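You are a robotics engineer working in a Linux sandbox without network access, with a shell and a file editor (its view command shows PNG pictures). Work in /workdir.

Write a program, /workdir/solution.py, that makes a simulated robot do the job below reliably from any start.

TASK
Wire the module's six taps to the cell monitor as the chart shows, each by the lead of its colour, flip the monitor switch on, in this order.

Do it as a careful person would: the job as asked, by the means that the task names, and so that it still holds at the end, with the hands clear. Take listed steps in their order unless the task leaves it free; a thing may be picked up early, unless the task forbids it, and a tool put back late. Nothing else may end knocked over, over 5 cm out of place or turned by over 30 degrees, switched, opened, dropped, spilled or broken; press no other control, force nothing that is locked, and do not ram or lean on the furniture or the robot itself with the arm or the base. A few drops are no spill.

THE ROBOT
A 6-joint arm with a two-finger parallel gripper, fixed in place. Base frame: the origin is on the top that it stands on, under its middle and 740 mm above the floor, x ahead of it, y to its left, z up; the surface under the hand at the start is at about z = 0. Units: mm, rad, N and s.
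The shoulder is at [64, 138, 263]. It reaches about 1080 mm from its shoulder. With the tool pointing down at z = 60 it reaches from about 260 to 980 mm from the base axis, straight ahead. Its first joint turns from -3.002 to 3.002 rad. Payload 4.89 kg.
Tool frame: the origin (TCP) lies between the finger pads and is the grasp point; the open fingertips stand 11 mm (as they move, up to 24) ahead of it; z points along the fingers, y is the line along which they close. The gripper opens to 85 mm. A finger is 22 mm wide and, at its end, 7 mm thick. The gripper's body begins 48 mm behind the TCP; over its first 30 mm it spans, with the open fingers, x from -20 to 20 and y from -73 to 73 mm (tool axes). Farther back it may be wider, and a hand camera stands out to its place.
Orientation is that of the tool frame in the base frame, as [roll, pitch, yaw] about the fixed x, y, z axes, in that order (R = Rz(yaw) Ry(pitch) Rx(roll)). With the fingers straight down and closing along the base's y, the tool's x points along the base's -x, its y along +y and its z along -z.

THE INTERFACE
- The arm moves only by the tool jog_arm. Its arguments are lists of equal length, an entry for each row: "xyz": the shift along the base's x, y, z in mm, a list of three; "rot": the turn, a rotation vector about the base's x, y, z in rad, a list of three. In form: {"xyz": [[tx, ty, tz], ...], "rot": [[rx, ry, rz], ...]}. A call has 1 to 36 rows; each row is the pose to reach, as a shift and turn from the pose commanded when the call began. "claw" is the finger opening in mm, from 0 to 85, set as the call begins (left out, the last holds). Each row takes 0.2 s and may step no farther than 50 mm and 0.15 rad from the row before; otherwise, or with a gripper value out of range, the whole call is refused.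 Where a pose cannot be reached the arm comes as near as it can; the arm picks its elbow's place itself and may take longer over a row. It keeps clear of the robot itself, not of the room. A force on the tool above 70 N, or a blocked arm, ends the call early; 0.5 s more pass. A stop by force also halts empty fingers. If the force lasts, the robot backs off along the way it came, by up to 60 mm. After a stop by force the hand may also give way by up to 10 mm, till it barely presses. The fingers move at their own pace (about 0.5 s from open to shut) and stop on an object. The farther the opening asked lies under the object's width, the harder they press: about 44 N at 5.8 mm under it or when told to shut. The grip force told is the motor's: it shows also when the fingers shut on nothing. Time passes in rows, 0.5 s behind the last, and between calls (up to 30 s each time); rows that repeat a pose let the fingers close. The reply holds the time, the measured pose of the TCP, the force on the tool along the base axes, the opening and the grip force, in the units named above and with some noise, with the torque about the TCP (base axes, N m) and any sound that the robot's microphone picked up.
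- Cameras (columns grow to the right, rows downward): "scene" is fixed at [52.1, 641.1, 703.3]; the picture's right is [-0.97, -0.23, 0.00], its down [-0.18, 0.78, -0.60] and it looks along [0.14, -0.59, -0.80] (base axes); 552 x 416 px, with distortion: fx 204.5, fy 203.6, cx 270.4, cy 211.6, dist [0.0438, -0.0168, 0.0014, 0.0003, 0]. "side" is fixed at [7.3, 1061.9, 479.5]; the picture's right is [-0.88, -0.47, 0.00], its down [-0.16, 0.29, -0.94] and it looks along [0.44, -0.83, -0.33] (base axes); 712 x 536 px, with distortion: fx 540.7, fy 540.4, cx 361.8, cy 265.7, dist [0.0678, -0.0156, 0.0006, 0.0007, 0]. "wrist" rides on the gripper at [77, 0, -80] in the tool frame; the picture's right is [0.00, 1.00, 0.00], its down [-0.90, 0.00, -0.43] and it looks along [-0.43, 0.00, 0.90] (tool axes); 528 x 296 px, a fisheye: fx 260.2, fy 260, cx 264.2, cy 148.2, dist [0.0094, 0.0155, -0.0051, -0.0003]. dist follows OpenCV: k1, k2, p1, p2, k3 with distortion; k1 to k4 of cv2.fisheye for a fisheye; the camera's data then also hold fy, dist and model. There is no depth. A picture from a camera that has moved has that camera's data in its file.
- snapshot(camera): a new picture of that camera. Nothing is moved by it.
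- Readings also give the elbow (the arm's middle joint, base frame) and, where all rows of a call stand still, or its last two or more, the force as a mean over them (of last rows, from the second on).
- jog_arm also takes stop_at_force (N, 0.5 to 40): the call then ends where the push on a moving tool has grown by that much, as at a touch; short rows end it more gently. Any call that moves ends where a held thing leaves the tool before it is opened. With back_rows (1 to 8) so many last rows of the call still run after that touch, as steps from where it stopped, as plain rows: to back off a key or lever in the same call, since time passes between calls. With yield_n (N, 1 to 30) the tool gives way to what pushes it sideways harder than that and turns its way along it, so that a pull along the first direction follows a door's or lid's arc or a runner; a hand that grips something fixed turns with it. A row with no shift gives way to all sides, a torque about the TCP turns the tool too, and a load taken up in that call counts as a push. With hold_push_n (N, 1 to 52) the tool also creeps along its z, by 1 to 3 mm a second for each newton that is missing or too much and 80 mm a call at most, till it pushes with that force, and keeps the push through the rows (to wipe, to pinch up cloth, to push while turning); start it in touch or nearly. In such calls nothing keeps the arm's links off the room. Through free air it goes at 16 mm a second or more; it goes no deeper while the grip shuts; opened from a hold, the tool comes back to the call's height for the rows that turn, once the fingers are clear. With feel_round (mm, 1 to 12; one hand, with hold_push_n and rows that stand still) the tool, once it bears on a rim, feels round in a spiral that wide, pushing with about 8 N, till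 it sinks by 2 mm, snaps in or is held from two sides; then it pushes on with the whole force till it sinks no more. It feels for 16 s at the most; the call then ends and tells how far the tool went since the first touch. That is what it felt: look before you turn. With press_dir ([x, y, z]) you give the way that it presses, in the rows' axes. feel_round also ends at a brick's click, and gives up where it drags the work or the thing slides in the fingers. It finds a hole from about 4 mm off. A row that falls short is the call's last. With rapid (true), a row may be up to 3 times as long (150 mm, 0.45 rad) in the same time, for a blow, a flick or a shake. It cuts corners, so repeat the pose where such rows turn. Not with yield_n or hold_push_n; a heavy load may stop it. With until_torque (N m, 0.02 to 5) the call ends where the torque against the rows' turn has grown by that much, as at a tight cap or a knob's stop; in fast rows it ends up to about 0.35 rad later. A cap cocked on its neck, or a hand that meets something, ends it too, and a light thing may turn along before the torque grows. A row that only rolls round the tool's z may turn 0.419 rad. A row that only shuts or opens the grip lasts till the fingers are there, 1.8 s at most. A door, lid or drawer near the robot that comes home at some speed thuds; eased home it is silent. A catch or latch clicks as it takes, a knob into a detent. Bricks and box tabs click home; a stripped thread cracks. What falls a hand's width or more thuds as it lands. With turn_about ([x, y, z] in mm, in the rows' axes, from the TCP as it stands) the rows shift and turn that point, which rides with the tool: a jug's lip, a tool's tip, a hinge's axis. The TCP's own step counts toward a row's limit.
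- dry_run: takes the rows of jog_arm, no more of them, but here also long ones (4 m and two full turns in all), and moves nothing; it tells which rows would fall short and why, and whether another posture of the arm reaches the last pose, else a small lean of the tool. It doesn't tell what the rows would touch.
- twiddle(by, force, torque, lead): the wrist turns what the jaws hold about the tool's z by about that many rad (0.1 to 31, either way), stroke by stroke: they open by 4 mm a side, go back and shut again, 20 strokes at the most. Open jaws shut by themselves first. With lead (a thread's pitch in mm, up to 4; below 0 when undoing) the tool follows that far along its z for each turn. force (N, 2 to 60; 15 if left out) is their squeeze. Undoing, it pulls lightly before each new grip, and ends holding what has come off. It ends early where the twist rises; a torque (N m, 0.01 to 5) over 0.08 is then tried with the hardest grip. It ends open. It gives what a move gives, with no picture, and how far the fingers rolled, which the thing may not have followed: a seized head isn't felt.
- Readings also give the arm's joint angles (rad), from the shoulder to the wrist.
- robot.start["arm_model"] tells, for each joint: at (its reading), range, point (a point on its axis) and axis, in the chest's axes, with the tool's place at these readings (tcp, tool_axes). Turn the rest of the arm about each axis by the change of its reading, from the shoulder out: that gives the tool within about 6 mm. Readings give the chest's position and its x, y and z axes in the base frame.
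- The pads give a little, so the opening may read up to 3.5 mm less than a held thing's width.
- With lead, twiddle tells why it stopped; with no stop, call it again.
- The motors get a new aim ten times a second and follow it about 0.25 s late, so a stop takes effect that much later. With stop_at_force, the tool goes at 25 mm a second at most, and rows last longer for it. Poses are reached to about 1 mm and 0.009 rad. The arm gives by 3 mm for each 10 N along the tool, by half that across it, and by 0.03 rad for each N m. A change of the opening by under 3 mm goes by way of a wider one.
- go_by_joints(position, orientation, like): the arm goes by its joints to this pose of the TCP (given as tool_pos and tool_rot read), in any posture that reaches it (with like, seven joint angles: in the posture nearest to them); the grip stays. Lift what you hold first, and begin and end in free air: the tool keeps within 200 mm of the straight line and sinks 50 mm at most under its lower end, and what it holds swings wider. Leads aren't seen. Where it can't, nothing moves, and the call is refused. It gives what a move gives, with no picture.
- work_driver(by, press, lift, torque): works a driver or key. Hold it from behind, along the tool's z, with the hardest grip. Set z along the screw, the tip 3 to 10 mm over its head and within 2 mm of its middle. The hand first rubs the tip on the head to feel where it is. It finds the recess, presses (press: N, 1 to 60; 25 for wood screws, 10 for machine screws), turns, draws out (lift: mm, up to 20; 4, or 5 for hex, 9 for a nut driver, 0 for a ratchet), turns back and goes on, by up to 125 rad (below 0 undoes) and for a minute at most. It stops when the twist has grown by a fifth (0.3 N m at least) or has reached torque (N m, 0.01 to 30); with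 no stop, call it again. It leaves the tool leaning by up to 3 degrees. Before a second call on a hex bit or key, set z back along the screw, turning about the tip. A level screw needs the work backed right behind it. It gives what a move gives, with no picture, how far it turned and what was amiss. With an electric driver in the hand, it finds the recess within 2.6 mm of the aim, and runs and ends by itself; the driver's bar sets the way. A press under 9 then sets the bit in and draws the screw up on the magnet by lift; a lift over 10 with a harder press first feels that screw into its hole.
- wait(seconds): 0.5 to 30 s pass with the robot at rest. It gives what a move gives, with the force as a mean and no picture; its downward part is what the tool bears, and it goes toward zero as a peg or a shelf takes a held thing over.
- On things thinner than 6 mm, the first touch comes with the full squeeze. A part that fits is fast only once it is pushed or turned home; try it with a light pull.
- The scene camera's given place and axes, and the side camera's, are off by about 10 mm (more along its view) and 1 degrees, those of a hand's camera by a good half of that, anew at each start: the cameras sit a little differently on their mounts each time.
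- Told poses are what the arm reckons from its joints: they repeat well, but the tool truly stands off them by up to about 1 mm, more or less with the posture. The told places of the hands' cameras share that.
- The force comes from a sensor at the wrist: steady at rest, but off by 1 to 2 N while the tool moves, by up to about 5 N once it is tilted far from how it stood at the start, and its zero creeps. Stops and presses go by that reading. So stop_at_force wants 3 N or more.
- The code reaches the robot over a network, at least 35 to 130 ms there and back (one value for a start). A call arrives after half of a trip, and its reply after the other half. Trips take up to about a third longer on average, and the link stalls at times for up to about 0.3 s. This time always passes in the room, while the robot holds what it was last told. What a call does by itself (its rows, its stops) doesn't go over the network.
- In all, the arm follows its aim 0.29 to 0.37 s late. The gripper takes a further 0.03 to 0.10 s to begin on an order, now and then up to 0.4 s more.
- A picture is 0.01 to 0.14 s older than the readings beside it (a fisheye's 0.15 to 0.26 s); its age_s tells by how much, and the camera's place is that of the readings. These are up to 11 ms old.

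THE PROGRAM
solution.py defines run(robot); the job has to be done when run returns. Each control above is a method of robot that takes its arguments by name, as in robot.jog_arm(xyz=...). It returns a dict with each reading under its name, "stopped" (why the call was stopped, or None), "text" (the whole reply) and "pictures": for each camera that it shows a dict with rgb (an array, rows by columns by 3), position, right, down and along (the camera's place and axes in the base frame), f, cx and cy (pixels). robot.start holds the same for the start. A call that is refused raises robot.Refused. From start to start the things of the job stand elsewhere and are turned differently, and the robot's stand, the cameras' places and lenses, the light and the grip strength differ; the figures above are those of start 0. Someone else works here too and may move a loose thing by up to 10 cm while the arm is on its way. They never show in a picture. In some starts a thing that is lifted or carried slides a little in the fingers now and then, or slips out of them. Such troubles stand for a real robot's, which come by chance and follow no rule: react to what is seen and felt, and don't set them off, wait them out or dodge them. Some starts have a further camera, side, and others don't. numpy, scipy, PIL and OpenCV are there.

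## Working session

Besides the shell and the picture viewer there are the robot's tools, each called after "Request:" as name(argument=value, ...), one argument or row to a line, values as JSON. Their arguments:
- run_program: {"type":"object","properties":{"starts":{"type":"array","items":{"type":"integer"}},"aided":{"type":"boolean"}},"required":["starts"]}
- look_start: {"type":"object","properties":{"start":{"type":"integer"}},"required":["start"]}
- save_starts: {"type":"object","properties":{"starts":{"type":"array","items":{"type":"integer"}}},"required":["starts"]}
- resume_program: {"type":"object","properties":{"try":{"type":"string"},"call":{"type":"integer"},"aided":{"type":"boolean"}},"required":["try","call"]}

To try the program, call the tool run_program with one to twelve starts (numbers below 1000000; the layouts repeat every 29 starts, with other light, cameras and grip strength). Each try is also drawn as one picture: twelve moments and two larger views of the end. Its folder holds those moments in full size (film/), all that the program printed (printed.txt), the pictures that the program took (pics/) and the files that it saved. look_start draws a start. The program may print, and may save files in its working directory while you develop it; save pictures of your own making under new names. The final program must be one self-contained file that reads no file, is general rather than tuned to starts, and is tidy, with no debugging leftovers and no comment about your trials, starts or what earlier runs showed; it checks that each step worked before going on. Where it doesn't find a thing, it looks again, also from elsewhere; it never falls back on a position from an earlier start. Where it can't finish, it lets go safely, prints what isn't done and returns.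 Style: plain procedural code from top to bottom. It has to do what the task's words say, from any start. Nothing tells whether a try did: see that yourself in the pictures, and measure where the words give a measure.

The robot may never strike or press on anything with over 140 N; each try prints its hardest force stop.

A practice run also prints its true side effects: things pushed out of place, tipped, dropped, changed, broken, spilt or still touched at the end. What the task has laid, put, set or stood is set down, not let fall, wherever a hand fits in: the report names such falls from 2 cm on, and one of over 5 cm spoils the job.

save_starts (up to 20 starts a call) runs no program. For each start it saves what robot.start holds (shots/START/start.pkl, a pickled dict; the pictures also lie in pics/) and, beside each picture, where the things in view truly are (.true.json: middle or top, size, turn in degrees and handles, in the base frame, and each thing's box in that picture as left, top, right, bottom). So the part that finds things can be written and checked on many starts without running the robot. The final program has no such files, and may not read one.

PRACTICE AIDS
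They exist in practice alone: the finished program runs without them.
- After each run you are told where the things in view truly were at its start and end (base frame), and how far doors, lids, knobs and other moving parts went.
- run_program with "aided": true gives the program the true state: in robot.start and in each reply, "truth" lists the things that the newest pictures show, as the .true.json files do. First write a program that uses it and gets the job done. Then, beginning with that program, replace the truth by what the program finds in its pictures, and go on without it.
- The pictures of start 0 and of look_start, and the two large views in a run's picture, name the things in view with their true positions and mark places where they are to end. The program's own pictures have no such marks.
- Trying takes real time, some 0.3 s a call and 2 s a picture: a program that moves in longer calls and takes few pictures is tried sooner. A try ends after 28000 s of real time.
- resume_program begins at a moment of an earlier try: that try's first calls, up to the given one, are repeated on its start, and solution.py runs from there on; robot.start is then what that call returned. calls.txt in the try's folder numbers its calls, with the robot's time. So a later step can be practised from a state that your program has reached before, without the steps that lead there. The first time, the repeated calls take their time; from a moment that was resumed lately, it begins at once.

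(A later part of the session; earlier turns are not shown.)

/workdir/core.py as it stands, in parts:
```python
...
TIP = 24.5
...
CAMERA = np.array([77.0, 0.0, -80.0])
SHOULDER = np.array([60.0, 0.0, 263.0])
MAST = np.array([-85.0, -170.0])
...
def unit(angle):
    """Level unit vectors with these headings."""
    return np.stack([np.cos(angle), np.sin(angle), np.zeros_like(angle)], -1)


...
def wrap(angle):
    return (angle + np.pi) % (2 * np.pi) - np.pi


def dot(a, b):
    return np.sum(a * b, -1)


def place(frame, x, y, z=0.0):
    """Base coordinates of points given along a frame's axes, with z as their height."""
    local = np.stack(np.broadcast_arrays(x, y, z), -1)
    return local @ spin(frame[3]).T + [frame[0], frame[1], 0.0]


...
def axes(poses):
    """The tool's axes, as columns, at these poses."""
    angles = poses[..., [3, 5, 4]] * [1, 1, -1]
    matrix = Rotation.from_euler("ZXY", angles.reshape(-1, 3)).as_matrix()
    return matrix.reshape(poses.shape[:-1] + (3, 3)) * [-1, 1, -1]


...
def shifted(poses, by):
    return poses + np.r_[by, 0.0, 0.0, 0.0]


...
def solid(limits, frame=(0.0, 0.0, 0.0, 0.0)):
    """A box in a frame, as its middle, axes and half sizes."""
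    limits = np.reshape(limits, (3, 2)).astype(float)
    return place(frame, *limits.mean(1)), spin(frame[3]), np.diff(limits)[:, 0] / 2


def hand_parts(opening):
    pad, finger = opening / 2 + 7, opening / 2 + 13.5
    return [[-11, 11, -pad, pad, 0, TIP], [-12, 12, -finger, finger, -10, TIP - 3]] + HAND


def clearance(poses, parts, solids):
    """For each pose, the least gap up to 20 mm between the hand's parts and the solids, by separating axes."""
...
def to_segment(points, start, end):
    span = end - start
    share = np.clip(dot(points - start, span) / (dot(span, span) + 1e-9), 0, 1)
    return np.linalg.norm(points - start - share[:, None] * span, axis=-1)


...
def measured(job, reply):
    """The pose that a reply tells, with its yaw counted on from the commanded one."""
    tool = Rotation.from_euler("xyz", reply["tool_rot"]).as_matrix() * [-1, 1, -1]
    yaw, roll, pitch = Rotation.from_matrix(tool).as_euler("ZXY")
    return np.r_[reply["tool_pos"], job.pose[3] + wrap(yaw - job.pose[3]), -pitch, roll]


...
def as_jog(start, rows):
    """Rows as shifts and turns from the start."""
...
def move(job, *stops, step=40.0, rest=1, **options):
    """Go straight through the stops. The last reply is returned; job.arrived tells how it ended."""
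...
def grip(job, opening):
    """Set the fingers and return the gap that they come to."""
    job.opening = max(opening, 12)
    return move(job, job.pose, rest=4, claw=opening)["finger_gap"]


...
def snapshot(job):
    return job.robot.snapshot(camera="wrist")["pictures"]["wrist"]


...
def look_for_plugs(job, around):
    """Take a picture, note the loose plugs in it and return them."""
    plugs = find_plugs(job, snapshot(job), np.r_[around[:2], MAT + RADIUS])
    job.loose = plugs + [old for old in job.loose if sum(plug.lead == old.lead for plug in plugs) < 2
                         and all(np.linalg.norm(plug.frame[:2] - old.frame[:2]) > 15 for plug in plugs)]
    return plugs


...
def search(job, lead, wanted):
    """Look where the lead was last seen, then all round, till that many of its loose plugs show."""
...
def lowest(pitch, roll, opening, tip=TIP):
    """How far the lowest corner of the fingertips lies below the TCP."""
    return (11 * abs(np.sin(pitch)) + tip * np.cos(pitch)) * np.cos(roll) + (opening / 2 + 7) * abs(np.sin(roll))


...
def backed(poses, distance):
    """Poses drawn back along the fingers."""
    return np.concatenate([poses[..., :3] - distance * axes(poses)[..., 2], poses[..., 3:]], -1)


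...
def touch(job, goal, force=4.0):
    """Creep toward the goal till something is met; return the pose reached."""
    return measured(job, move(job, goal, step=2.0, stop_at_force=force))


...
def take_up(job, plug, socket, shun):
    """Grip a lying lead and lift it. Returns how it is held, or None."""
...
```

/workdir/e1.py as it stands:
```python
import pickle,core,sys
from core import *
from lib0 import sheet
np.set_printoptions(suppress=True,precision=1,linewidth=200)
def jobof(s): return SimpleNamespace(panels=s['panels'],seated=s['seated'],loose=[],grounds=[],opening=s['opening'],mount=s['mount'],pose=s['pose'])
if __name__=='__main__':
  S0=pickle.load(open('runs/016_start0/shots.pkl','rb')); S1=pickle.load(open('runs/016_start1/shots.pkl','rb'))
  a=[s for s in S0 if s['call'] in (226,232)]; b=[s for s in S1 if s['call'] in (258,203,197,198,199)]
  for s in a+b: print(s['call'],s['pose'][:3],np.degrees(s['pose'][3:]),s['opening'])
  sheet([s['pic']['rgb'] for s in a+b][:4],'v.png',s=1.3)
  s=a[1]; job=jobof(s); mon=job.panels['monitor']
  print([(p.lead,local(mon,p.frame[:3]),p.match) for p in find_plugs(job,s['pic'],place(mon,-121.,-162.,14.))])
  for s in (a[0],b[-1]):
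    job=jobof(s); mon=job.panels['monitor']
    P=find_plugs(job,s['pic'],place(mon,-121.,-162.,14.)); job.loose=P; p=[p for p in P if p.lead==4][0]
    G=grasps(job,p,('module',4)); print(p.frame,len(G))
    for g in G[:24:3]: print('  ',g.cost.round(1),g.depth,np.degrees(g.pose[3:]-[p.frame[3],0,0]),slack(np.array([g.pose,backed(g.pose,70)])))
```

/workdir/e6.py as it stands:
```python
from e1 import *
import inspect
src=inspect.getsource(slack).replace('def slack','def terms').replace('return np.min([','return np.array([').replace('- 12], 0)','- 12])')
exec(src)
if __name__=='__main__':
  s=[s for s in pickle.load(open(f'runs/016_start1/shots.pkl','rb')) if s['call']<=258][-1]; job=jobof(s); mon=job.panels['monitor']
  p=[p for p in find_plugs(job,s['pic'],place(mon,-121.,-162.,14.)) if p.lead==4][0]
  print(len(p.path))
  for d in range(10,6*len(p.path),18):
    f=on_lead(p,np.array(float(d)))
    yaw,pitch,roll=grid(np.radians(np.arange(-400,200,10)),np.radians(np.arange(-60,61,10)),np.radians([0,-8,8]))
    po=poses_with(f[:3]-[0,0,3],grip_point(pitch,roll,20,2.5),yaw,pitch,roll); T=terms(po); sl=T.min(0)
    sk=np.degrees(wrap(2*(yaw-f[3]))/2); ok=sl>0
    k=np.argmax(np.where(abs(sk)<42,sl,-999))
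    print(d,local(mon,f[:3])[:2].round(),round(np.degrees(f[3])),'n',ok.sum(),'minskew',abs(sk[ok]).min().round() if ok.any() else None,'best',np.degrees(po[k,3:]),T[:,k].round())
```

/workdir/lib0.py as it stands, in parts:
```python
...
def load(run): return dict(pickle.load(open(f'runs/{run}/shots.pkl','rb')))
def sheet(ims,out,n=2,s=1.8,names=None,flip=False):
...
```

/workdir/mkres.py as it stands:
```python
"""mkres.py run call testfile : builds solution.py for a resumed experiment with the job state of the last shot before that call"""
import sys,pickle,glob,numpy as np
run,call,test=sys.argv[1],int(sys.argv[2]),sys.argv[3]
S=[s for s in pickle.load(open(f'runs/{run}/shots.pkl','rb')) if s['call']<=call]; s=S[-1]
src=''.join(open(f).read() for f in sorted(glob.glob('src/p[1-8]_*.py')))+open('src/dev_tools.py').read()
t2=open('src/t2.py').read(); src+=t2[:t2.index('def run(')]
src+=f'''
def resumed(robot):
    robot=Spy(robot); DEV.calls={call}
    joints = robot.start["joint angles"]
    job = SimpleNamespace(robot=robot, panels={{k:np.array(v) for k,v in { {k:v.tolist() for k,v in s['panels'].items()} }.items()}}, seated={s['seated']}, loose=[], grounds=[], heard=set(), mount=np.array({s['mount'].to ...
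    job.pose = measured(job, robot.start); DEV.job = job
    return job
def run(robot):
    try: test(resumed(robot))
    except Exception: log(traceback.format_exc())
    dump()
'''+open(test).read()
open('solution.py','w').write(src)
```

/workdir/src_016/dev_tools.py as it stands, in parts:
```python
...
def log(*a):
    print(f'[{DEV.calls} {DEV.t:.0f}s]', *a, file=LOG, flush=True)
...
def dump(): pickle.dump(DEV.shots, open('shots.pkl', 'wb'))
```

```bash
cd /workdir; sed -n '243,254p;312,321p' runs/021_start38/calls.txt | cut -c1-200; cat > f5.py <<'E'
from e6 import *
S=pickle.load(open(f'runs/021_start38/shots.pkl','rb'))
for s in S:
    if s['call'] in (244,261,313,330,349,368,406):
        P=backed(s['pose'][None]+np.zeros((4,1)),np.array([0,-35,-55,-70.])[:,None])
        print(s['call'],P[-1,:3],np.degrees(P[-1,3:]),'stand',clearance(P,hand_parts(12),[solid([-120,150,-215,130,67,100])]),terms(P[-1:]).T.round())
s=[s for s in S if s['call'] in (244,313)]
sheet([x['pic']['rgb'] for x in s],'v.png',s=1.5)
E
python f5.py
```

```text
243 415.6 s jog_arm
244 415.8 s snapshot
245 418.0 s jog_arm
246 420.6 s jog_arm
247 422.2 s jog_arm
248 423.5 s jog_arm
249 424.9 s jog_arm
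250 426.3 s jog_arm
251 428.1 s jog_arm
252 432.0 s jog_arm
253 434.0 s jog_arm
254 435.1 s jog_arm
312 545.4 s jog_arm
313 545.5 s snapshot
314 547.8 s jog_arm
315 551.6 s jog_arm
316 552.9 s jog_arm
317 554.9 s jog_arm
318 556.1 s jog_arm
319 557.3 s jog_arm
320 559.5 s jog_arm
321 560.6 s jog_arm
244 [  90.  -283.    36.2] [45.  0. 12.] stand [20.  20.  18.6 16.4] [[ 48. 602. 137.  90.  10.  21. 266.  99.   8.]]
261 [  89.2 -280.8   35.8] [57.5  0.   8. ] stand [20.  20.  19.5 18.4] [[ 24. 626. 113.  37.   1.  15. 259.  83.   8.]]
313 [  66.9 -273.2   38.4] [-250.1   18.     8. ] stand [20. 20. 20. 20.] [[ 64. 586. 153.  79.  10.  20. 270. 107.   8.]]
330 [  66.6 -272.6   38.4] [-246.4   18.     8. ] stand [20. 20. 20. 20.] [[ 60. 590. 149.  91.  11.  20. 267. 105.   8.]]
349 [  67.5 -271.3   38.4] [-248.8   18.     8. ] stand [20. 20. 20. 20.] [[ 61. 589. 150.  83.  10.  20. 267. 105.   8.]]
368 [  66.9 -270.3   38.4] [-246.4   18.     8. ] stand [20. 20. 20. 20.] [[ 57. 593. 146.  91.  11.  20. 265. 103.   8.]]
406 [  60.2 -267.8   37. ] [-241.5   18.     4. ] stand [20.  20.  20.  16.9] [[ 54. 596. 143. 121.   1.  16. 255.  99.   8.]]
```

```bash
cd /workdir; cat > x5.py <<'E'
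def st(job,w):
    r=job.reading; log(w,r['tool_pos'],np.degrees(measured(job,r)[3:]),'F',r['contact_force'],'T',r['ft_torque'],'gap',r['finger_gap'],r['finger_force'],r['joint angles'],r['stopped'])
def test(job):
    st(job,'start'); move(job,job.pose,rest=3); st(job,'rest'); snapshot(job)
    grip(job,0); st(job,'shut'); snapshot(job)
    for k in range(6):
        move(job,shifted(job.pose,[0,0,2]),rest=3); st(job,'up')
    snapshot(job)
    for k in range(5):
        move(job,backed(job.pose,4),rest=3); st(job,'back')
    snapshot(job)
E
python mkres.py 021_start38 248 x5.py
```

```text
(no output)
```

Request:
resume_program(
  try="021_start38",
  call=248,
)

```text
start 38: the program ran to its end; ended at 444 s after 17 calls; force stops 0; side effects: none; picture: runs/023_start38/film.png
truly, at the start (base frame, mm): black lead middle [617.0, 277.0, 10.0]; black plug middle [502.0, 198.0, 14.0], turned 133.0 degrees; black plug middle [529.0, 169.0, 14.0], turned 133.0 degrees; brown lead middle [714.0, 171.0, 10.0]; brown plug middle [600.0, 93.0, 14.0], turned 133.0 degrees; brown plug middle [627.0, 63.0, 14.0], turned 133.0 degrees; red lead middle [666.0, 224.0, 10.0]; red plug middle [551.0, 145.0, 14.0], turned 133.0 degrees; red plug middle [578.0, 116.0, 14.0], turned 133.0 degrees; orange lead middle [36.0, -405.0, 10.0]; orange plug middle [119.0, -294.0, 14.0], turned -45.0 degrees; orange plug middle [147.0, -322.0, 14.0], turned -45.0 degrees; yellow lead middle [-15.0, -354.0, 10.0]; yellow plug middle [68.0, -243.0, 14.0], turned -45.0 degrees; yellow plug middle [96.0, -272.0, 14.0], turned -45.0 degrees; green lead middle [87.0, -456.0, 10.0]
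truly, at the end (base frame, mm): black lead middle [334.0, 37.0, 23.0]; black plug middle [327.0, -136.0, 50.0], turned -135.0 degrees; black plug middle [504.0, 40.0, 50.0], turned -135.0 degrees; brown lead middle [287.0, -16.0, 29.0]; brown plug middle [303.0, -160.0, 50.0], turned 44.0 degrees; brown plug middle [432.0, -32.0, 50.0], turned -134.0 degrees; red lead middle [301.0, -2.0, 28.0]; red plug middle [279.0, -184.0, 50.0], turned -136.0 degrees; red plug middle [480.0, 16.0, 50.0], turned -135.0 degrees; orange lead middle [269.0, -54.0, 45.0]; orange plug middle [408.0, -56.0, 50.0], turned 44.0 degrees; orange plug middle [255.0, -208.0, 50.0], turned -136.0 degrees; yellow lead middle [-15.0, -354.0, 10.0]; yellow plug middle [68.0, -243.0, 14.0], turned -45.0 degrees; yellow plug middle [96.0, -271.0, 14.0], turned -44.0 degrees; green lead middle [87.0, -456.0, 10.0]
```

```bash
cd /workdir; cut -c1-260 runs/023_start38/log.txt; python -c "
from e1 import *
S=pickle.load(open('runs/023_start38/shots.pkl','rb')); sheet([s['pic']['rgb'] for s in S],'v.png',s=1.3)"
```

```text
[248 0s] start [89.9, -284.0, 38.8] [45.66 -0.18 11.89] F [-0.4, 0.1, 0.4] T [-0.02, -0.07, 0.01] gap 19.8 0.1 [-1.791, 0.286, 0.0, 2.658, 2.836, 1.749, -2.58] None
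[249 425s] rest [89.9, -284.0, 38.8] [45.78 -0.18 11.89] F [0.1, 0.1, 0.3] T [-0.02, -0.01, 0.02] gap 19.8 0.1 [-1.791, 0.286, 0.0, 2.658, 2.836, 1.749, -2.58] None
[251 427s] shut [89.5, -285.2, 41.9] [45.73  0.18 11.72] F [1.0, -0.3, 8.9] T [0.06, -0.1, 0.01] gap 0.0 27.2 [-1.796, 0.271, 0.0, 2.653, 2.812, 1.744, -2.585] None
[253 429s] up [89.7, -285.2, 42.1] [45.84  0.12 11.78] F [-0.9, -0.6, 4.3] T [-0.03, -0.04, 0.03] gap 0.0 27.4 [-1.794, 0.269, 0.0, 2.653, 2.813, 1.745, -2.583] None
[254 430s]     ['stopped in row 4: the held thing left the tool; the commanded pose is now the measured one']
[254 430s] up [89.9, -285.1, 43.1] [45.85  0.18 11.78] F [-0.8, 0.4, -0.1] T [-0.04, -0.11, 0.03] gap 0.0 29.3 [-1.794, 0.265, 0.0, 2.653, 2.805, 1.744, -2.583] stopped in row 4: the held thing left the tool; the commanded pose is now the measured one
[255 432s] up [89.7, -285.0, 44.9] [45.85  0.18 11.78] F [-0.2, 0.3, -0.8] T [-0.02, -0.03, 0.03] gap 0.0 29.3 [-1.794, 0.257, 0.0, 2.651, 2.796, 1.744, -2.583] None
[256 433s] up [89.9, -285.2, 46.8] [45.85  0.18 11.78] F [0.0, 0.4, -0.9] T [-0.04, 0.02, 0.03] gap 0.0 29.1 [-1.794, 0.246, 0.0, 2.651, 2.786, 1.744, -2.583] None
[257 435s] up [89.8, -285.0, 48.7] [45.85  0.18 11.78] F [-0.5, 0.7, -0.7] T [-0.08, -0.07, 0.02] gap 0.0 29.2 [-1.794, 0.237, 0.0, 2.651, 2.775, 1.744, -2.583] None
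[258 436s] up [89.9, -284.9, 50.6] [45.85  0.18 11.78] F [0.0, 0.5, -0.9] T [-0.04, 0.0, 0.02] gap 0.0 29.6 [-1.794, 0.227, 0.0, 2.649, 2.765, 1.744, -2.585] None
[260 438s] back [90.5, -285.6, 54.9] [45.85  0.18 11.78] F [0.0, 0.4, -0.3] T [-0.04, 0.01, 0.04] gap 0.0 29.5 [-1.791, 0.208, 0.0, 2.646, 2.742, 1.744, -2.581] None
[261 439s] back [91.2, -285.8, 58.9] [45.85  0.18 11.78] F [-0.3, -0.1, -0.9] T [0.03, -0.02, 0.03] gap 0.0 29.7 [-1.789, 0.19, 0.0, 2.642, 2.721, 1.744, -2.578] None
[262 441s] back [91.5, -286.7, 62.6] [45.85  0.18 11.78] F [0.0, -0.1, 0.0] T [0.03, 0.01, 0.03] gap 0.0 29.2 [-1.787, 0.173, 0.0, 2.637, 2.698, 1.744, -2.576] None
[263 442s] back [92.3, -287.2, 66.6] [45.85  0.18 11.78] F [-0.2, 0.5, 0.2] T [-0.07, -0.04, 0.02] gap 0.0 29.6 [-1.785, 0.157, 0.0, 2.634, 2.677, 1.744, -2.574] None
[264 444s] back [93.0, -287.6, 70.6] [45.85  0.18 11.78] F [-0.1, 0.4, -0.4] T [-0.05, 0.0, 0.02] gap 0.0 29.8 [-1.782, 0.14, 0.0, 2.628, 2.655, 1.744, -2.571] None
```

View /workdir/v.png

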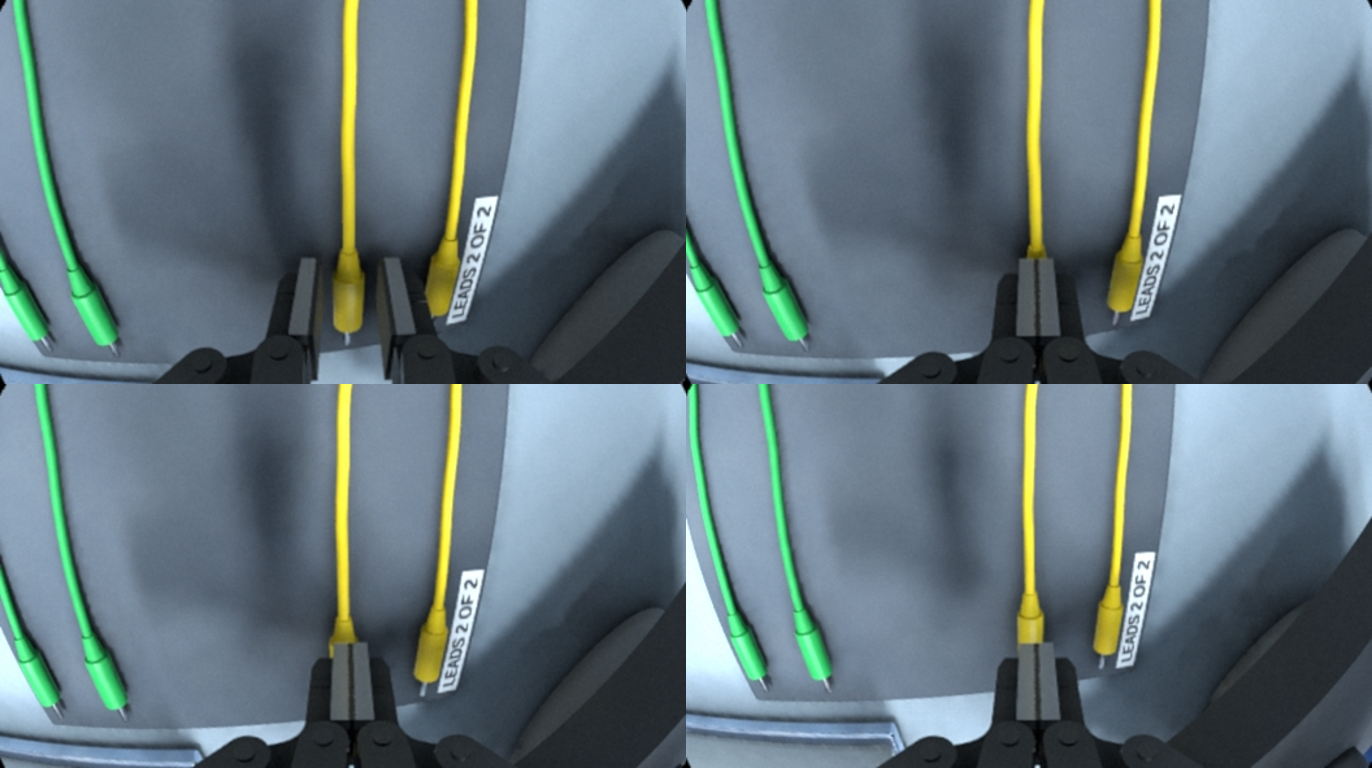

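```bash
cd /workdir; cat > x5.py <<'E'
def test(job):
    move(job,backed(job.pose,30)); base=job.pose.copy(); base[:2]+=[40,-25]+np.array([-35,-30])*0
    base[:2]=place(job.panels['monitor'],-25.,-200.)[:2]
    for op in (20,32):
      grip(job,op)
      for pitch,roll in ((0,0),(0,6),(0,12),(0,-6),(0,-12),(0,25),(18,0),(18,8),(-20,0),(35,0)):
        if op==32 and roll not in (0,8,12): continue
        p=np.r_[base[:2],50,base[3],np.radians([pitch,roll])]; move(job,p,rest=2)
        reached=touch(job,np.r_[p[:2],25,p[3:]]); F=job.reading['contact_force']
        tip = TIP - 57 + np.sqrt(57 ** 2 - (op / 2 - 5) ** 2)
        g=lambda r:round(r[2]-lowest(r[4],r[5],op,tip),1)
        r2=measured(job,move(job,job.pose,rest=3))
        log(op,pitch,roll,'ground',g(reached),F,'then',g(r2),job.reading['contact_force'],job.reading['ft_torque'],np.degrees(r2[4:])); move(job,p)
E
python mkres.py 021_start38 248 x5.py
```

```text
(no output)
```

Request:
resume_program(
  try="021_start38",
  call=248,
)

```text
start 38: the program ran to its end; ended at 527 s after 67 calls; force stops 0; side effects: none; picture: runs/024_start38/film.png
truly, at the start (base frame, mm): black lead middle [617.0, 277.0, 10.0]; black plug middle [502.0, 198.0, 14.0], turned 133.0 degrees; black plug middle [529.0, 169.0, 14.0], turned 133.0 degrees; brown lead middle [714.0, 171.0, 10.0]; brown plug middle [600.0, 93.0, 14.0], turned 133.0 degrees; brown plug middle [627.0, 63.0, 14.0], turned 133.0 degrees; red lead middle [666.0, 224.0, 10.0]; red plug middle [551.0, 145.0, 14.0], turned 133.0 degrees; red plug middle [578.0, 116.0, 14.0], turned 133.0 degrees; orange lead middle [36.0, -405.0, 10.0]; orange plug middle [119.0, -294.0, 14.0], turned -45.0 degrees; orange plug middle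 [147.0, -322.0, 14.0], turned -45.0 degrees; yellow lead middle [-15.0, -354.0, 10.0]; yellow plug middle [68.0, -243.0, 14.0], turned -45.0 degrees; yellow plug middle [96.0, -272.0, 14.0], turned -45.0 degrees; green lead middle [87.0, -456.0, 10.0]
truly, at the end (base frame, mm): black lead middle [334.0, 37.0, 23.0]; black plug middle [327.0, -136.0, 50.0], turned -135.0 degrees; black plug middle [504.0, 40.0, 50.0], turned -135.0 degrees; brown lead middle [287.0, -16.0, 29.0]; brown plug middle [303.0, -160.0, 50.0], turned 44.0 degrees; brown plug middle [432.0, -32.0, 50.0], turned -134.0 degrees; red lead middle [301.0, -2.0, 28.0]; red plug middle [279.0, -184.0, 50.0], turned -136.0 degrees; red plug middle [480.0, 16.0, 50.0], turned -135.0 degrees; orange lead middle [269.0, -54.0, 45.0]; orange plug middle [408.0, -56.0, 50.0], turned 44.0 degrees; orange plug middle [255.0, -208.0, 50.0], turned -136.0 degrees; yellow lead middle [-15.0, -354.0, 10.0]; yellow plug middle [68.0, -243.0, 14.0], turned -45.0 degrees; yellow plug middle [96.0, -271.0, 14.0], turned -45.0 degrees; green lead middle [87.0, -456.0, 10.0]
```

```bash
cd /workdir; cut -c1-200 runs/024_start38/log.txt
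```

```text
[253 432s] 20 0 0 ground 7.6 [-0.1, 0.0, -0.3] then 7.6 [-0.3, 0.0, -0.6] [0.0, -0.04, 0.02] [ 0.06 -0.03]
[257 439s] 20 0 6 ground 7.2 [-0.2, 0.7, 1.1] then 7.2 [-0.2, 0.6, 0.6] [-0.08, -0.01, 0.04] [0.12 5.76]
[261 445s] 20 0 12 ground 7.1 [-0.4, 1.0, 1.1] then 7.0 [0.0, 0.6, 0.5] [-0.04, 0.06, 0.06] [-0.18 12.24]
[264 450s]     ["out of reach, approached as far as the arm can: row 3 (row 3: the arm would meet the robot's body; s"]
[265 451s] 20 0 -6 ground 22.9 [-0.4, -0.4, -0.4] then 23.0 [-0.3, -0.6, -0.3] [0.07, -0.04, 0.03] [ 0.11 -3.93]
[267 453s]     ["out of reach, approached as far as the arm can: row 1 (row 1: the arm would meet the robot's body; s"]
[268 454s]     ["out of reach, approached as far as the arm can: row 2 (row 2: the arm would meet the robot's body; s"]
[269 456s] 20 0 -12 ground 23.0 [-0.7, -0.3, -0.1] then 23.0 [-0.6, -0.5, -0.3] [0.05, -0.09, 0.02] [ 0.11 -3.93]
[270 456s]     ["out of reach, approached as far as the arm can: row 1 (row 1: the arm would meet the robot's body; s"]
[273 462s] 20 0 25 ground 6.7 [-0.3, 1.0, 0.7] then 6.7 [-0.1, 1.0, 0.5] [-0.1, 0.01, 0.08] [ 0.13 25.19]
[275 465s]     ["out of reach, approached as far as the arm can: row 5 (row 5: the arm would meet the robot's body; s"]
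[276 467s]     ["out of reach, approached as far as the arm can: row 2 (row 2: the arm would meet the robot's body; s"]
[277 468s] 20 18 0 ground 22.1 [-0.8, 0.0, -0.6] then 22.2 [-0.9, 0.1, -0.3] [0.01, -0.13, -0.04] [15.21  3.3 ]
[278 469s]     ["out of reach, approached as far as the arm can: row 1 (row 1: the arm would meet the robot's body; s"]
[281 474s] 20 18 8 ground 7.3 [0.3, 0.3, 0.6] then 7.2 [0.4, 0.5, 0.4] [-0.03, 0.04, 0.04] [18.18  8.2 ]
[285 482s] 20 -20 0 ground 7.7 [0.7, 0.6, 1.9] then 7.7 [0.3, -0.3, -0.2] [0.05, 0.04, 0.02] [-19.88   0.09]
[287 484s]     ["out of reach, approached as far as the arm can: row 4 (row 4: the arm would meet the robot's body; s"]
[288 486s]     ["out of reach, approached as far as the arm can: row 2 (row 2: the arm would meet the robot's body; s"]
[289 487s] 20 35 0 ground 24.8 [-0.7, 0.4, -0.3] then 24.8 [-0.4, 0.3, -0.1] [-0.05, -0.08, 0.0] [ 3.61 -0.21]
[290 488s]     ["out of reach, approached as far as the arm can: row 1 (row 1: the arm would meet the robot's body; s"]
[294 496s] 32 0 0 ground 7.6 [-0.1, 0.4, 0.6] then 7.6 [0.0, 0.6, 0.9] [-0.09, -0.01, 0.02] [-0.23 -0.03]
[298 502s] 32 0 12 ground 7.3 [-0.1, 1.3, 0.7] then 7.3 [0.1, 1.3, 0.5] [-0.15, 0.05, 0.08] [ 0.29 11.89]
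[300 505s]     ["out of reach, approached as far as the arm can: row 4 (row 4: the arm would meet the robot's body; s"]
[301 506s]     ["out of reach, approached as far as the arm can: row 2 (row 2: the arm would meet the robot's body; s"]
[302 507s] 32 18 0 ground 23.8 [-0.7, 0.6, -0.5] then 23.8 [-0.7, 0.1, -0.2] [0.0, -0.12, -0.02] [13.2   3.32]
[303 508s]     ["out of reach, approached as far as the arm can: row 1 (row 1: the arm would meet the robot's body; s"]
[306 514s] 32 18 8 ground 7.5 [-0.4, 0.6, 1.8] then 7.5 [-0.1, 0.6, 1.5] [-0.09, -0.04, 0.0] [17.92  7.51]
[310 521s] 32 -20 0 ground 7.5 [0.4, -0.3, 0.6] then 7.4 [0.5, -0.3, 0.1] [0.04, 0.05, 0.03] [-19.82   0.3 ]
[312 524s]     ["out of reach, approached as far as the arm can: row 4 (row 4: the arm would meet the robot's body; s"]
[313 525s]     ["out of reach, approached as far as the arm can: row 2 (row 2: the arm would meet the robot's body; s"]
[314 526s] 32 35 0 ground 26.1 [-0.6, 0.1, -0.6] then 26.1 [-0.7, -0.1, -0.4] [0.01, -0.13, 0.0] [4.3  0.09]
[315 527s]     ["out of reach, approached as far as the arm can: row 1 (row 1: the arm would meet the robot's body; s"]
```

```bash
cd /workdir; cat > x5.py <<'E'
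def test(job):
    base=job.pose.copy()
    for dx in (0,-2,2,-4):
        p=shifted(base,dx*axes(base)[:,1]); move(job,backed(p,20),rest=2)
        reached=touch(job,backed(p,-8)); F=job.reading['contact_force']
        g=lambda r:round(r[2]-lowest(r[4],r[5],20,24.3),1)
        log(dx,'ground',g(reached),F,job.reading['stopped'],job.reading['ft_torque']); snapshot(job)
        for k in range(2):
            r2=measured(job,move(job,backed(job.pose,-1.5),rest=3)); log('   ',g(r2),job.reading['contact_force'],job.reading['ft_torque'])
        move(job,backed(job.pose,20))
E
python mkres.py 021_start38 248 x5.py
```

```text
(no output)
```

Request:
resume_program(
  try="021_start38",
  call=248,
)

```text
start 38: the program ran to its end; ended at 460 s after 24 calls; force stops 0; side effects: none; picture: runs/025_start38/film.png
truly, at the start (base frame, mm): black lead middle [617.0, 277.0, 10.0]; black plug middle [502.0, 198.0, 14.0], turned 133.0 degrees; black plug middle [529.0, 169.0, 14.0], turned 133.0 degrees; brown lead middle [714.0, 171.0, 10.0]; brown plug middle [600.0, 93.0, 14.0], turned 133.0 degrees; brown plug middle [627.0, 63.0, 14.0], turned 133.0 degrees; red lead middle [666.0, 224.0, 10.0]; red plug middle [551.0, 145.0, 14.0], turned 133.0 degrees; red plug middle [578.0, 116.0, 14.0], turned 133.0 degrees; orange lead middle [36.0, -405.0, 10.0]; orange plug middle [119.0, -294.0, 14.0], turned -45.0 degrees; orange plug middle [147.0, -322.0, 14.0], turned -45.0 degrees; yellow lead middle [-15.0, -354.0, 10.0]; yellow plug middle [68.0, -243.0, 14.0], turned -45.0 degrees; yellow plug middle [96.0, -272.0, 14.0], turned -45.0 degrees; green lead middle [87.0, -456.0, 10.0]
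truly, at the end (base frame, mm): black lead middle [334.0, 37.0, 23.0]; black plug middle [327.0, -136.0, 50.0], turned -135.0 degrees; black plug middle [504.0, 40.0, 50.0], turned -135.0 degrees; brown lead middle [287.0, -16.0, 29.0]; brown plug middle [303.0, -160.0, 50.0], turned 44.0 degrees; brown plug middle [432.0, -32.0, 50.0], turned -134.0 degrees; red lead middle [301.0, -2.0, 28.0]; red plug middle [279.0, -184.0, 50.0], turned -136.0 degrees; red plug middle [480.0, 16.0, 50.0], turned -135.0 degrees; orange lead middle [269.0, -54.0, 45.0]; orange plug middle [408.0, -56.0, 50.0], turned 44.0 degrees; orange plug middle [255.0, -208.0, 50.0], turned -136.0 degrees; yellow lead middle [-15.0, -354.0, 10.0]; yellow plug middle [68.0, -243.0, 14.0], turned -45.0 degrees; yellow plug middle [96.0, -271.0, 14.0], turned -45.0 degrees; green lead middle [87.0, -456.0, 10.0]
```

```bash
cd /workdir; cut -c1-200 runs/025_start38/log.txt
```

```text
[250 428s] 0 ground 7.3 [-0.3, 0.5, 0.7] stopped in row 14: the force on the tool changed by as much as was asked; the commanded pose now lies on the row's line, as far along as the tool got [-0.06, -
[252 430s]     7.2 [-0.4, 0.8, 3.6] [-0.06, -0.09, 0.04]
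[253 432s]     6.9 [2.1, 0.4, 8.8] [-0.09, -0.12, 0.05]
[256 438s] -2 ground 7.2 [-0.1, 0.1, 0.9] stopped in row 14: the force on the tool changed by as much as was asked; the commanded pose now lies on the row's line, as far along as the tool got [-0.06, 
[258 439s]     7.1 [0.0, 0.2, 3.6] [0.02, -0.06, 0.05]
[259 441s]     7.1 [2.7, 0.6, 10.7] [-0.02, -0.23, 0.04]
[262 447s] 2 ground 7.3 [0.1, -0.4, 1.0] stopped in row 15: the force on the tool changed by as much as was asked; the commanded pose now lies on the row's line, as far along as the tool got [0.02, 0.
[264 448s]     7.2 [0.0, 0.0, 3.6] [0.05, -0.05, 0.04]
[265 450s]     6.7 [2.0, 0.0, 9.7] [-0.03, -0.19, 0.04]
[268 456s] -4 ground 7.1 [-0.9, 0.2, 0.2] stopped in row 14: the force on the tool changed by as much as was asked; the commanded pose now lies on the row's line, as far along as the tool got [-0.07, 
[270 458s]     7.0 [-1.1, 0.8, 3.2] [-0.04, -0.2, 0.02]
[271 459s]     6.9 [1.2, 1.0, 10.0] [-0.12, -0.36, 0.0]
```

```bash
cd /workdir; cat > x5.py <<'E'
def test(job):
    global move
    old=move
    def move(job,*s,**k):
        r=old(job,*s,**k); log('   goal',s[-1][:3],'at',r['tool_pos'],np.degrees(measured(job,r)[3:]),'F',r['contact_force'],r['finger_gap'],(r['stopped'] or '')[:30]); return r
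    P=[p for p in look_for_plugs(job,np.array([90.,-270,14])) if p.lead==4]
    plug=max(P,key=lambda p:p.frame[0]); take_up(job,plug,('monitor',4),[])
E
python mkres.py 021_start38 240 x5.py
```

```text
(no output)
```

Request:
resume_program(
  try="021_start38",
  call=240,
)

```text
start 38: the program ran to its end; ended at 430 s after 12 calls; force stops 0; side effects: sl yellow lead b is still touched; picture: runs/026_start38/film.png
truly, at the start (base frame, mm): black lead middle [617.0, 277.0, 10.0]; black plug middle [502.0, 198.0, 14.0], turned 133.0 degrees; black plug middle [529.0, 169.0, 14.0], turned 133.0 degrees; brown lead middle [714.0, 171.0, 10.0]; brown plug middle [600.0, 93.0, 14.0], turned 133.0 degrees; brown plug middle [627.0, 63.0, 14.0], turned 133.0 degrees; red lead middle [666.0, 224.0, 10.0]; red plug middle [551.0, 145.0, 14.0], turned 133.0 degrees; red plug middle [578.0, 116.0, 14.0], turned 133.0 degrees; orange lead middle [36.0, -405.0, 10.0]; orange plug middle [119.0, -294.0, 14.0], turned -45.0 degrees; orange plug middle [147.0, -322.0, 14.0], turned -45.0 degrees; yellow lead middle [-15.0, -354.0, 10.0]; yellow plug middle [68.0, -243.0, 14.0], turned -45.0 degrees; yellow plug middle [96.0, -272.0, 14.0], turned -45.0 degrees; green lead middle [87.0, -456.0, 10.0]
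truly, at the end (base frame, mm): black lead middle [334.0, 37.0, 23.0]; black plug middle [327.0, -136.0, 50.0], turned -135.0 degrees; black plug middle [504.0, 40.0, 50.0], turned -135.0 degrees; brown lead middle [287.0, -16.0, 29.0]; brown plug middle [303.0, -160.0, 50.0], turned 44.0 degrees; brown plug middle [432.0, -32.0, 50.0], turned -134.0 degrees; red lead middle [301.0, -2.0, 28.0]; red plug middle [279.0, -184.0, 50.0], turned -136.0 degrees; red plug middle [480.0, 16.0, 50.0], turned -135.0 degrees; orange lead middle [269.0, -54.0, 45.0]; orange plug middle [408.0, -56.0, 50.0], turned 44.0 degrees; orange plug middle [255.0, -208.0, 50.0], turned -136.0 degrees; yellow lead middle [-14.0, -354.0, 17.0]; yellow plug middle [68.0, -243.0, 14.0], turned -45.0 degrees; yellow plug middle [99.0, -274.0, 42.0], turned -45.0 degrees; green lead middle [87.0, -456.0, 10.0]
```

```bash
cd /workdir; cut -c1-200 runs/026_start38/log.txt
```

```text
[243 414s]    goal [ 100.66 -293.05  104.69] at [101.3, -293.2, 105.1] [45.35  0.23 12.01] F [-0.1, 0.2, 0.2] 16.0 
[244 416s]    goal [ 100.66 -293.05  104.69] at [101.4, -293.2, 105.1] [45.35  0.23 12.01] F [0.1, 0.4, 0.5] 19.8 
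[245 416s]  hover ([-79.1, -163.0, 91.3], 0.89, 'd', 24, 'ypr', [0.0, 0.0, 12.0], 'cost', 9.4, '')
[246 418s]    goal [  86.64 -291.4    52.22] at [87.5, -291.6, 52.9] [45.9  -0.12 12.01] F [0.3, 0.6, 0.4] 19.8 
[247 422s]    goal [  92.42 -276.18   22.22] at [90.7, -281.9, 34.5] [45.9  -0.12 12.01] F [-0.1, -0.3, 1.3] 19.8 stopped in row 13: the force o
[248 423s]    goal [  89.88 -282.88   35.41] at [89.7, -283.5, 35.3] [45.9  -0.12 12.01] F [0.1, 0.4, 0.1] 19.8 
[249 424s]    goal [  90.05 -282.25   35.52] at [90.1, -282.9, 35.1] [46.32  0.23 12.01] F [-0.1, 0.4, 0.2] 19.8 
[250 426s]    goal [  89.83 -282.23   35.83] at [90.1, -282.9, 35.1] [46.32  0.23 12.01] F [-0.2, 0.7, 0.0] 19.8 
[251 428s]    goal [  89.83 -282.23   35.83] at [90.2, -282.7, 35.1] [45.9  -0.12 12.01] F [-0.4, 0.2, 0.2] 11.5 
[252 430s]    goal [  92.84 -285.08   63.4 ] at [93.5, -285.7, 63.5] [45.9  -0.12 12.01] F [-0.9, 0.6, -0.1] 11.5 
[252 430s]  take_up True gap 11.5
```

```bash
cd /workdir; cat > x6.py <<'E'
def test(job):
    rng=np.random.default_rng(1); out=[]
    job.pose[3]=job.reading['joint angles'][0]-job.reading['joint angles'][6]+np.pi; job.pose=measured(job,job.reading); log(job.pose,job.reading['joint angles'])
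    for k in range(1100):
        pitch,roll=np.clip(rng.normal(0,0.3,2),-0.8,0.8); z=rng.choice([35,70,70,120,190]); q6=rng.uniform(-0.5,2.8)
        if k%4:
            b=np.full(34,rng.uniform(-1.5,0.4)); r=440-10.*np.arange(34)
        else:
            b=-1.0-0.025*np.arange(34); r=np.full(34,rng.uniform(240,520))
        yaw=b[0]-0.45+np.pi-q6
        po=np.c_[60+r*np.cos(b),r*np.sin(b),z+0*r,yaw+0*r,pitch+0*r,roll+0*r]
        mid=(job.pose+po[0])/2; bb=(b[0]+np.arctan2(job.pose[1],job.pose[0]-60))/2; mid[:3]=[60+430*np.cos(bb),430*np.sin(bb),120]
        po=np.vstack([mid,po])
        try: t=job.robot.r.dry_run(**as_jog(job.pose,po))['text']
        except job.robot.Refused as e: continue
        out.append((po,t))
    pickle.dump(out,open('dry.pkl','wb'))
E
python mkres.py 022_start16 35 x6.py
```

```text
(no output)
```

Request:
resume_program(
  try="022_start16",
  call=35,
)

```text
start 16: the program ran to its end; ended at 198 s after 1100 calls; force stops 0; side effects: none; picture: runs/027_start16/film.png
truly, at the start (base frame, mm): black lead middle [617.0, 279.0, 10.0]; black plug middle [500.0, 204.0, 14.0], turned 131.0 degrees; black plug middle [526.0, 174.0, 14.0], turned 131.0 degrees; brown lead middle [711.0, 170.0, 10.0]; brown plug middle [594.0, 95.0, 14.0], turned 131.0 degrees; brown plug middle [620.0, 65.0, 14.0], turned 131.0 degrees; red lead middle [664.0, 224.0, 10.0]; red plug middle [547.0, 150.0, 14.0], turned 131.0 degrees; red plug middle [573.0, 119.0, 14.0], turned 131.0 degrees; orange lead middle [36.0, -405.0, 10.0]; orange plug middle [119.0, -294.0, 14.0], turned -45.0 degrees; orange plug middle [147.0, -322.0, 14.0], turned -45.0 degrees; yellow lead middle [-15.0, -354.0, 10.0]; yellow plug middle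 [68.0, -243.0, 14.0], turned -45.0 degrees; yellow plug middle [96.0, -272.0, 14.0], turned -45.0 degrees; green lead middle [87.0, -456.0, 10.0]
truly, at the end (base frame, mm): black lead middle [617.0, 279.0, 10.0]; black plug middle [500.0, 204.0, 14.0], turned 131.0 degrees; black plug middle [526.0, 174.0, 14.0], turned 131.0 degrees; brown lead middle [711.0, 170.0, 10.0]; brown plug middle [594.0, 95.0, 14.0], turned 131.0 degrees; brown plug middle [620.0, 65.0, 14.0], turned 131.0 degrees; red lead middle [664.0, 224.0, 10.0]; red plug middle [547.0, 150.0, 14.0], turned 131.0 degrees; red plug middle [573.0, 119.0, 14.0], turned 131.0 degrees; orange lead middle [36.0, -405.0, 10.0]; orange plug middle [119.0, -294.0, 14.0], turned -45.0 degrees; orange plug middle [147.0, -322.0, 14.0], turned -45.0 degrees; yellow lead middle [-15.0, -354.0, 10.0]; yellow plug middle [68.0, -243.0, 14.0], turned -45.0 degrees; yellow plug middle [96.0, -272.0, 14.0], turned -45.0 degrees; green lead middle [87.0, -456.0, 10.0]
```

```bash
cd /workdir; head -c 400 runs/027_start16/log.txt; cat > f6.py <<'E'
from e1 import *
import re,collections
STANDS=solid([-120,150,-215,130,67,100])
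def feats(poses,flip):
    tool = axes(poses); z=tool[:,:,2]
    wrist = poses[:, :3] - 242 * z - SHOULDER
    radius = np.maximum(np.hypot(wrist[:, 0], wrist[:, 1]), 135)
    first = np.arctan2(wrist[:, 1], wrist[:, 0]) - np.arcsin(134 / radius)
    ahead, aside = unit(first), unit(first + np.pi / 2)
    link = np.cross(aside, z)*(-1 if flip else 1); link /= np.linalg.norm(link, axis=-1, keepdims=True)
    w1=wrist+100*link; out, up = dot(w1, ahead), w1[:,2]; span = np.hypot(out, up)
    bend = np.arccos(np.clip((span ** 2 - 425 ** 2 - 392 ** 2) / (2 * 425 * 392), -1, 1))
    second = np.arctan2(out, up) - np.arctan2(392 * np.sin(bend), 425 + 392 * np.cos(bend))
    fourth=second+bend-np.arctan2(-link[:,2]*(-1 if flip else 1),-dot(link,ahead)*(-1 if flip else 1))*(-1)-np.pi*flip
    last = np.arctan2(dot(tool[:, :, 0], np.cross(z, link)), dot(tool[:, :, 0], link))
    n=first - poses[:, 3]+np.pi*flip; last = n + wrap(last - n)
    root = SHOULDER + 138 * aside
    elbow = root + 425 * (np.sin(second)[:, None] * ahead + np.cos(second)[:, None] * [0, 0, 1])
    mast = np.broadcast_to(MAST, (len(poses), 2)); W=wrist+SHOULDER; W1=w1+SHOULDER-127*aside
    seg=lambda p:to_segment(p,root,elbow); col=lambda p:to_segment(p,np.array([60,0,100.])+0*p,np.array([60,0,263.])+0*p)
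    return dict(span=span,first=first,second=second,bend=bend,fourth=fourth,last=last,out=out,
      w2=seg(W),w2back=seg(W-50*z),w2in=seg(W-45*link),flange=seg(W+100*z),body=seg(W+170*z),cam=seg(poses[:,:3]+tool@CAMERA),
      camcol=col(poses[:,:3]+tool@CAMERA),bodycol=col(W+170*z),flcol=col(W+100*z),
      melbow=to_segment(mast, elbow[:, :2], (elbow - 131 * aside)[:, :2]),mfore=to_segment(mast,(elbow-131*aside)[:,:2],W1[:,:2]),mw=to_segment(mast,W[:,:2],(W+200*z)[:,:2]),
      stand=clearance(poses,hand_parts(12),[STANDS]),standbody=clearance(poses,hand_parts(12)[5:],[STANDS]))
if __name__=='__main__':
    D=pickle.load(open('runs/027_start16/dry.pkl','rb')); B=[];OK=[]; C=collections.Counter()
    for po,t in D:
        m=re.search(r'\(row (\d+): (.*?); short by ([\d.]+) mm and ([\d.]+) rad',t)
        row=int(m[1]) if m else 99; why=m[2][:22] if m else ''
        C[why,row>2]+=1; OK+=list(po[:row-1])
        if 2<row<99: B.append((po[row-1],why,abs(po[3,:2]-po[2,:2])@[1,1]>0 and abs(np.hypot(po[3,0]-60,po[3,1])-np.hypot(po[2,0]-60,po[2,1]))<1))
    print(C); OK=np.array(OK); F=feats(OK,1); P=np.array([b[0] for b in B]); G=feats(P,1); why=np.array([b[1] for b in B]); tang=np.array([b[2] for b in B])
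    pickle.dump((OK,P,why,tang),open('flipdata.pkl','wb'))
    np.set_printoptions(precision=2)
    print(feats(np.array([[269.54,-217.58,229.35,-1.26-2.34+np.pi,0,0]]),1))
    body=np.char.startswith(why,'the arm would')
    for k in F: print(k,'ok pct',np.percentile(F[k],[0,0.1,1,100]),'| bad radial',np.percentile(G[k][body&~tang],[0,10,50,90]),'| bad tang',np.percentile(G[k][body&tang],[0,10,50,90]))
E
python f6.py
```

```text
[35 0s] [ 286.8 -271.3  229.6   -0.8    0.     0. ] [-1.264, -0.26, 0.0, 2.374, 2.117, 1.569, -0.459]
Counter({('the arm would meet the', True): 786, ('joint 6 at its end (1 ', False): 134, ('joint 6 at its end (1 ', True): 108, ('the arm would meet the', False): 48, ('', True): 24})
{'span': array([425.26]), 'first': array([-1.26]), 'second': array([0.1]), 'bend': array([2.05]), 'fourth': array([-0.99]), 'last': array([2.34]), 'out': array([370.73]), 'w2': array([248.5]), 'w2back': array([243.48]), 'w2in': array([203.73]), 'flange': array([258.52]), 'body': array([265.54]), 'cam': array([219.85]), 'camcol': array([235.71]), 'bodycol': array([304.5]), 'flcol': array([320.92]), 'melbow': array([210.63]), 'mfore': array([196.59]), 'mw': array([357.72]), 'stand': array([20.]), 'standbody': array([20.])}
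span ok pct [279.61 291.77 314.37 728.71] | bad radial [269.21 295.72 332.02 357.93] | bad tang [325.62 364.4  466.38 589.53]
first ok pct [-2.37 -2.07 -1.93  0.38] | bad radial [-2.14 -1.82 -1.06 -0.24] | bad tang [-2.13 -2.01 -1.91 -1.86]
second ok pct [-0.18 -0.12 -0.02  1.25] | bad radial [-0.22 -0.03  0.39  0.62] | bad tang [-0.06  0.3   0.55  0.83]
bend ok pct [0.94 0.95 1.16 2.45] | bad radial [1.77 2.24 2.31 2.41] | bad tang [1.18 1.53 1.93 2.22]
fourth ok pct [-1.76 -1.73 -1.53  0.38] | bad radial [-1.29 -0.9  -0.55 -0.23] | bad tang [-1.46 -1.13 -0.72 -0.27]
last ok pct [0.02 0.06 0.09 3.47] | bad radial [0.06 0.35 1.44 2.48] | bad tang [0.06 0.38 1.11 2.1 ]
out ok pct [231.22 247.76 283.61 728.5 ] | bad radial [216.51 266.12 327.7  357.25] | bad tang [285.96 354.42 458.09 582.12]
w2 ok pct [151.78 160.64 178.97 334.83] | bad radial [143.92 165.2  198.2  218.36] | bad tang [201.62 225.21 282.96 314.91]
w2back ok pct [158.79 165.59 179.92 310.61] | bad radial [152.2  168.1  181.82 201.51] | bad tang [179.74 203.64 258.8  284.29]
w2in ok pct [107.24 115.86 134.33 310.14] | bad radial [ 99.57 120.72 155.91 183.19] | bad tang [158.79 185.69 243.39 283.06]
flange ok pct [143.69 151.29 171.23 415.28] | bad radial [133.33 151.3  232.14 276.9 ] | bad tang [218.59 267.46 323.25 383.91]
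body ok pct [126.58 141.56 166.86 473.99] | bad radial [118.8  145.04 257.78 319.2 ] | bad tang [221.07 299.39 360.23 431.87]
cam ok pct [102.13 114.16 160.17 501.68] | bad radial [ 93.37 174.79 269.86 351.43] | bad tang [247.69 295.56 390.08 456.3 ]
camcol ok pct [ 96.76 111.29 152.05 620.99] | bad radial [ 87.91 145.24 236.85 333.62] | bad tang [204.41 275.95 405.27 515.48]
bodycol ok pct [142.65 159.84 191.19 556.5 ] | bad radial [132.99 177.98 257.02 325.06] | bad tang [252.2  299.28 386.57 498.86]
flcol ok pct [176.44 194.61 218.23 600.72] | bad radial [167.77 203.36 261.75 305.92] | bad tang [259.31 298.92 387.97 496.76]
melbow ok pct [ 66.99  78.03  98.56 542.06] | bad radial [ 72.86 133.92 237.44 346.64] | bad tang [ 62.36  80.03 100.59 155.01]
mfore ok pct [  0.11  53.69  88.88 542.06] | bad radial [ 36.58 109.9  227.46 346.64] | bad tang [ 39.38  74.41  93.3  147.54]
mw ok pct [116.46 163.3  205.37 668.09] | bad radial [161.41 233.41 334.78 446.88] | bad tang [142.12 193.88 255.75 332.98]
stand ok pct [-8.72 -3.62  6.03 20.  ] | bad radial [-18.08  -3.56  20.    20.  ] | bad tang [-5.82 20.   20.   20.  ]
standbody ok pct [-8.26 -1.26 15.35 20.  ] | bad radial [-13.07  14.14  20.    20.  ] | bad tang [ 9.69 20.   20.   20.  ]
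```

```bash
cd /workdir; grep -n -v dry_run runs/022_start16/calls.txt | tail -4; sed -i 's/for k in range(1100)/for k in range(1300)/' x6.py; python mkres.py 022_start16 161 x6.py
```

```text
158:158 63.0 s go_by_joints
159:159 64.6 s go_by_joints
160:160 66.2 s go_by_joints
161:161 67.8 s jog_arm
```

Request:
resume_program(
  try="022_start16",
  call=161,
)

```text
start 16: the program ran to its end; ended at 257 s after 1300 calls; force stops 0; side effects: none; picture: runs/028_start16/film.png
truly, at the start (base frame, mm): black lead middle [617.0, 279.0, 10.0]; black plug middle [500.0, 204.0, 14.0], turned 131.0 degrees; black plug middle [526.0, 174.0, 14.0], turned 131.0 degrees; brown lead middle [711.0, 170.0, 10.0]; brown plug middle [594.0, 95.0, 14.0], turned 131.0 degrees; brown plug middle [620.0, 65.0, 14.0], turned 131.0 degrees; red lead middle [664.0, 224.0, 10.0]; red plug middle [547.0, 150.0, 14.0], turned 131.0 degrees; red plug middle [573.0, 119.0, 14.0], turned 131.0 degrees; orange lead middle [36.0, -405.0, 10.0]; orange plug middle [119.0, -294.0, 14.0], turned -45.0 degrees; orange plug middle [147.0, -322.0, 14.0], turned -45.0 degrees; yellow lead middle [-15.0, -354.0, 10.0]; yellow plug middle [68.0, -243.0, 14.0], turned -45.0 degrees; yellow plug middle [96.0, -272.0, 14.0], turned -45.0 degrees; green lead middle [87.0, -456.0, 10.0]
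truly, at the end (base frame, mm): black lead middle [617.0, 279.0, 10.0]; black plug middle [500.0, 204.0, 14.0], turned 131.0 degrees; black plug middle [526.0, 174.0, 14.0], turned 131.0 degrees; brown lead middle [711.0, 170.0, 10.0]; brown plug middle [594.0, 95.0, 14.0], turned 131.0 degrees; brown plug middle [620.0, 65.0, 14.0], turned 131.0 degrees; red lead middle [664.0, 224.0, 10.0]; red plug middle [547.0, 150.0, 14.0], turned 131.0 degrees; red plug middle [573.0, 119.0, 14.0], turned 131.0 degrees; orange lead middle [36.0, -405.0, 10.0]; orange plug middle [119.0, -294.0, 14.0], turned -45.0 degrees; orange plug middle [147.0, -322.0, 14.0], turned -45.0 degrees; yellow lead middle [-15.0, -354.0, 10.0]; yellow plug middle [68.0, -243.0, 14.0], turned -45.0 degrees; yellow plug middle [96.0, -272.0, 14.0], turned -45.0 degrees; green lead middle [87.0, -456.0, 10.0]
```

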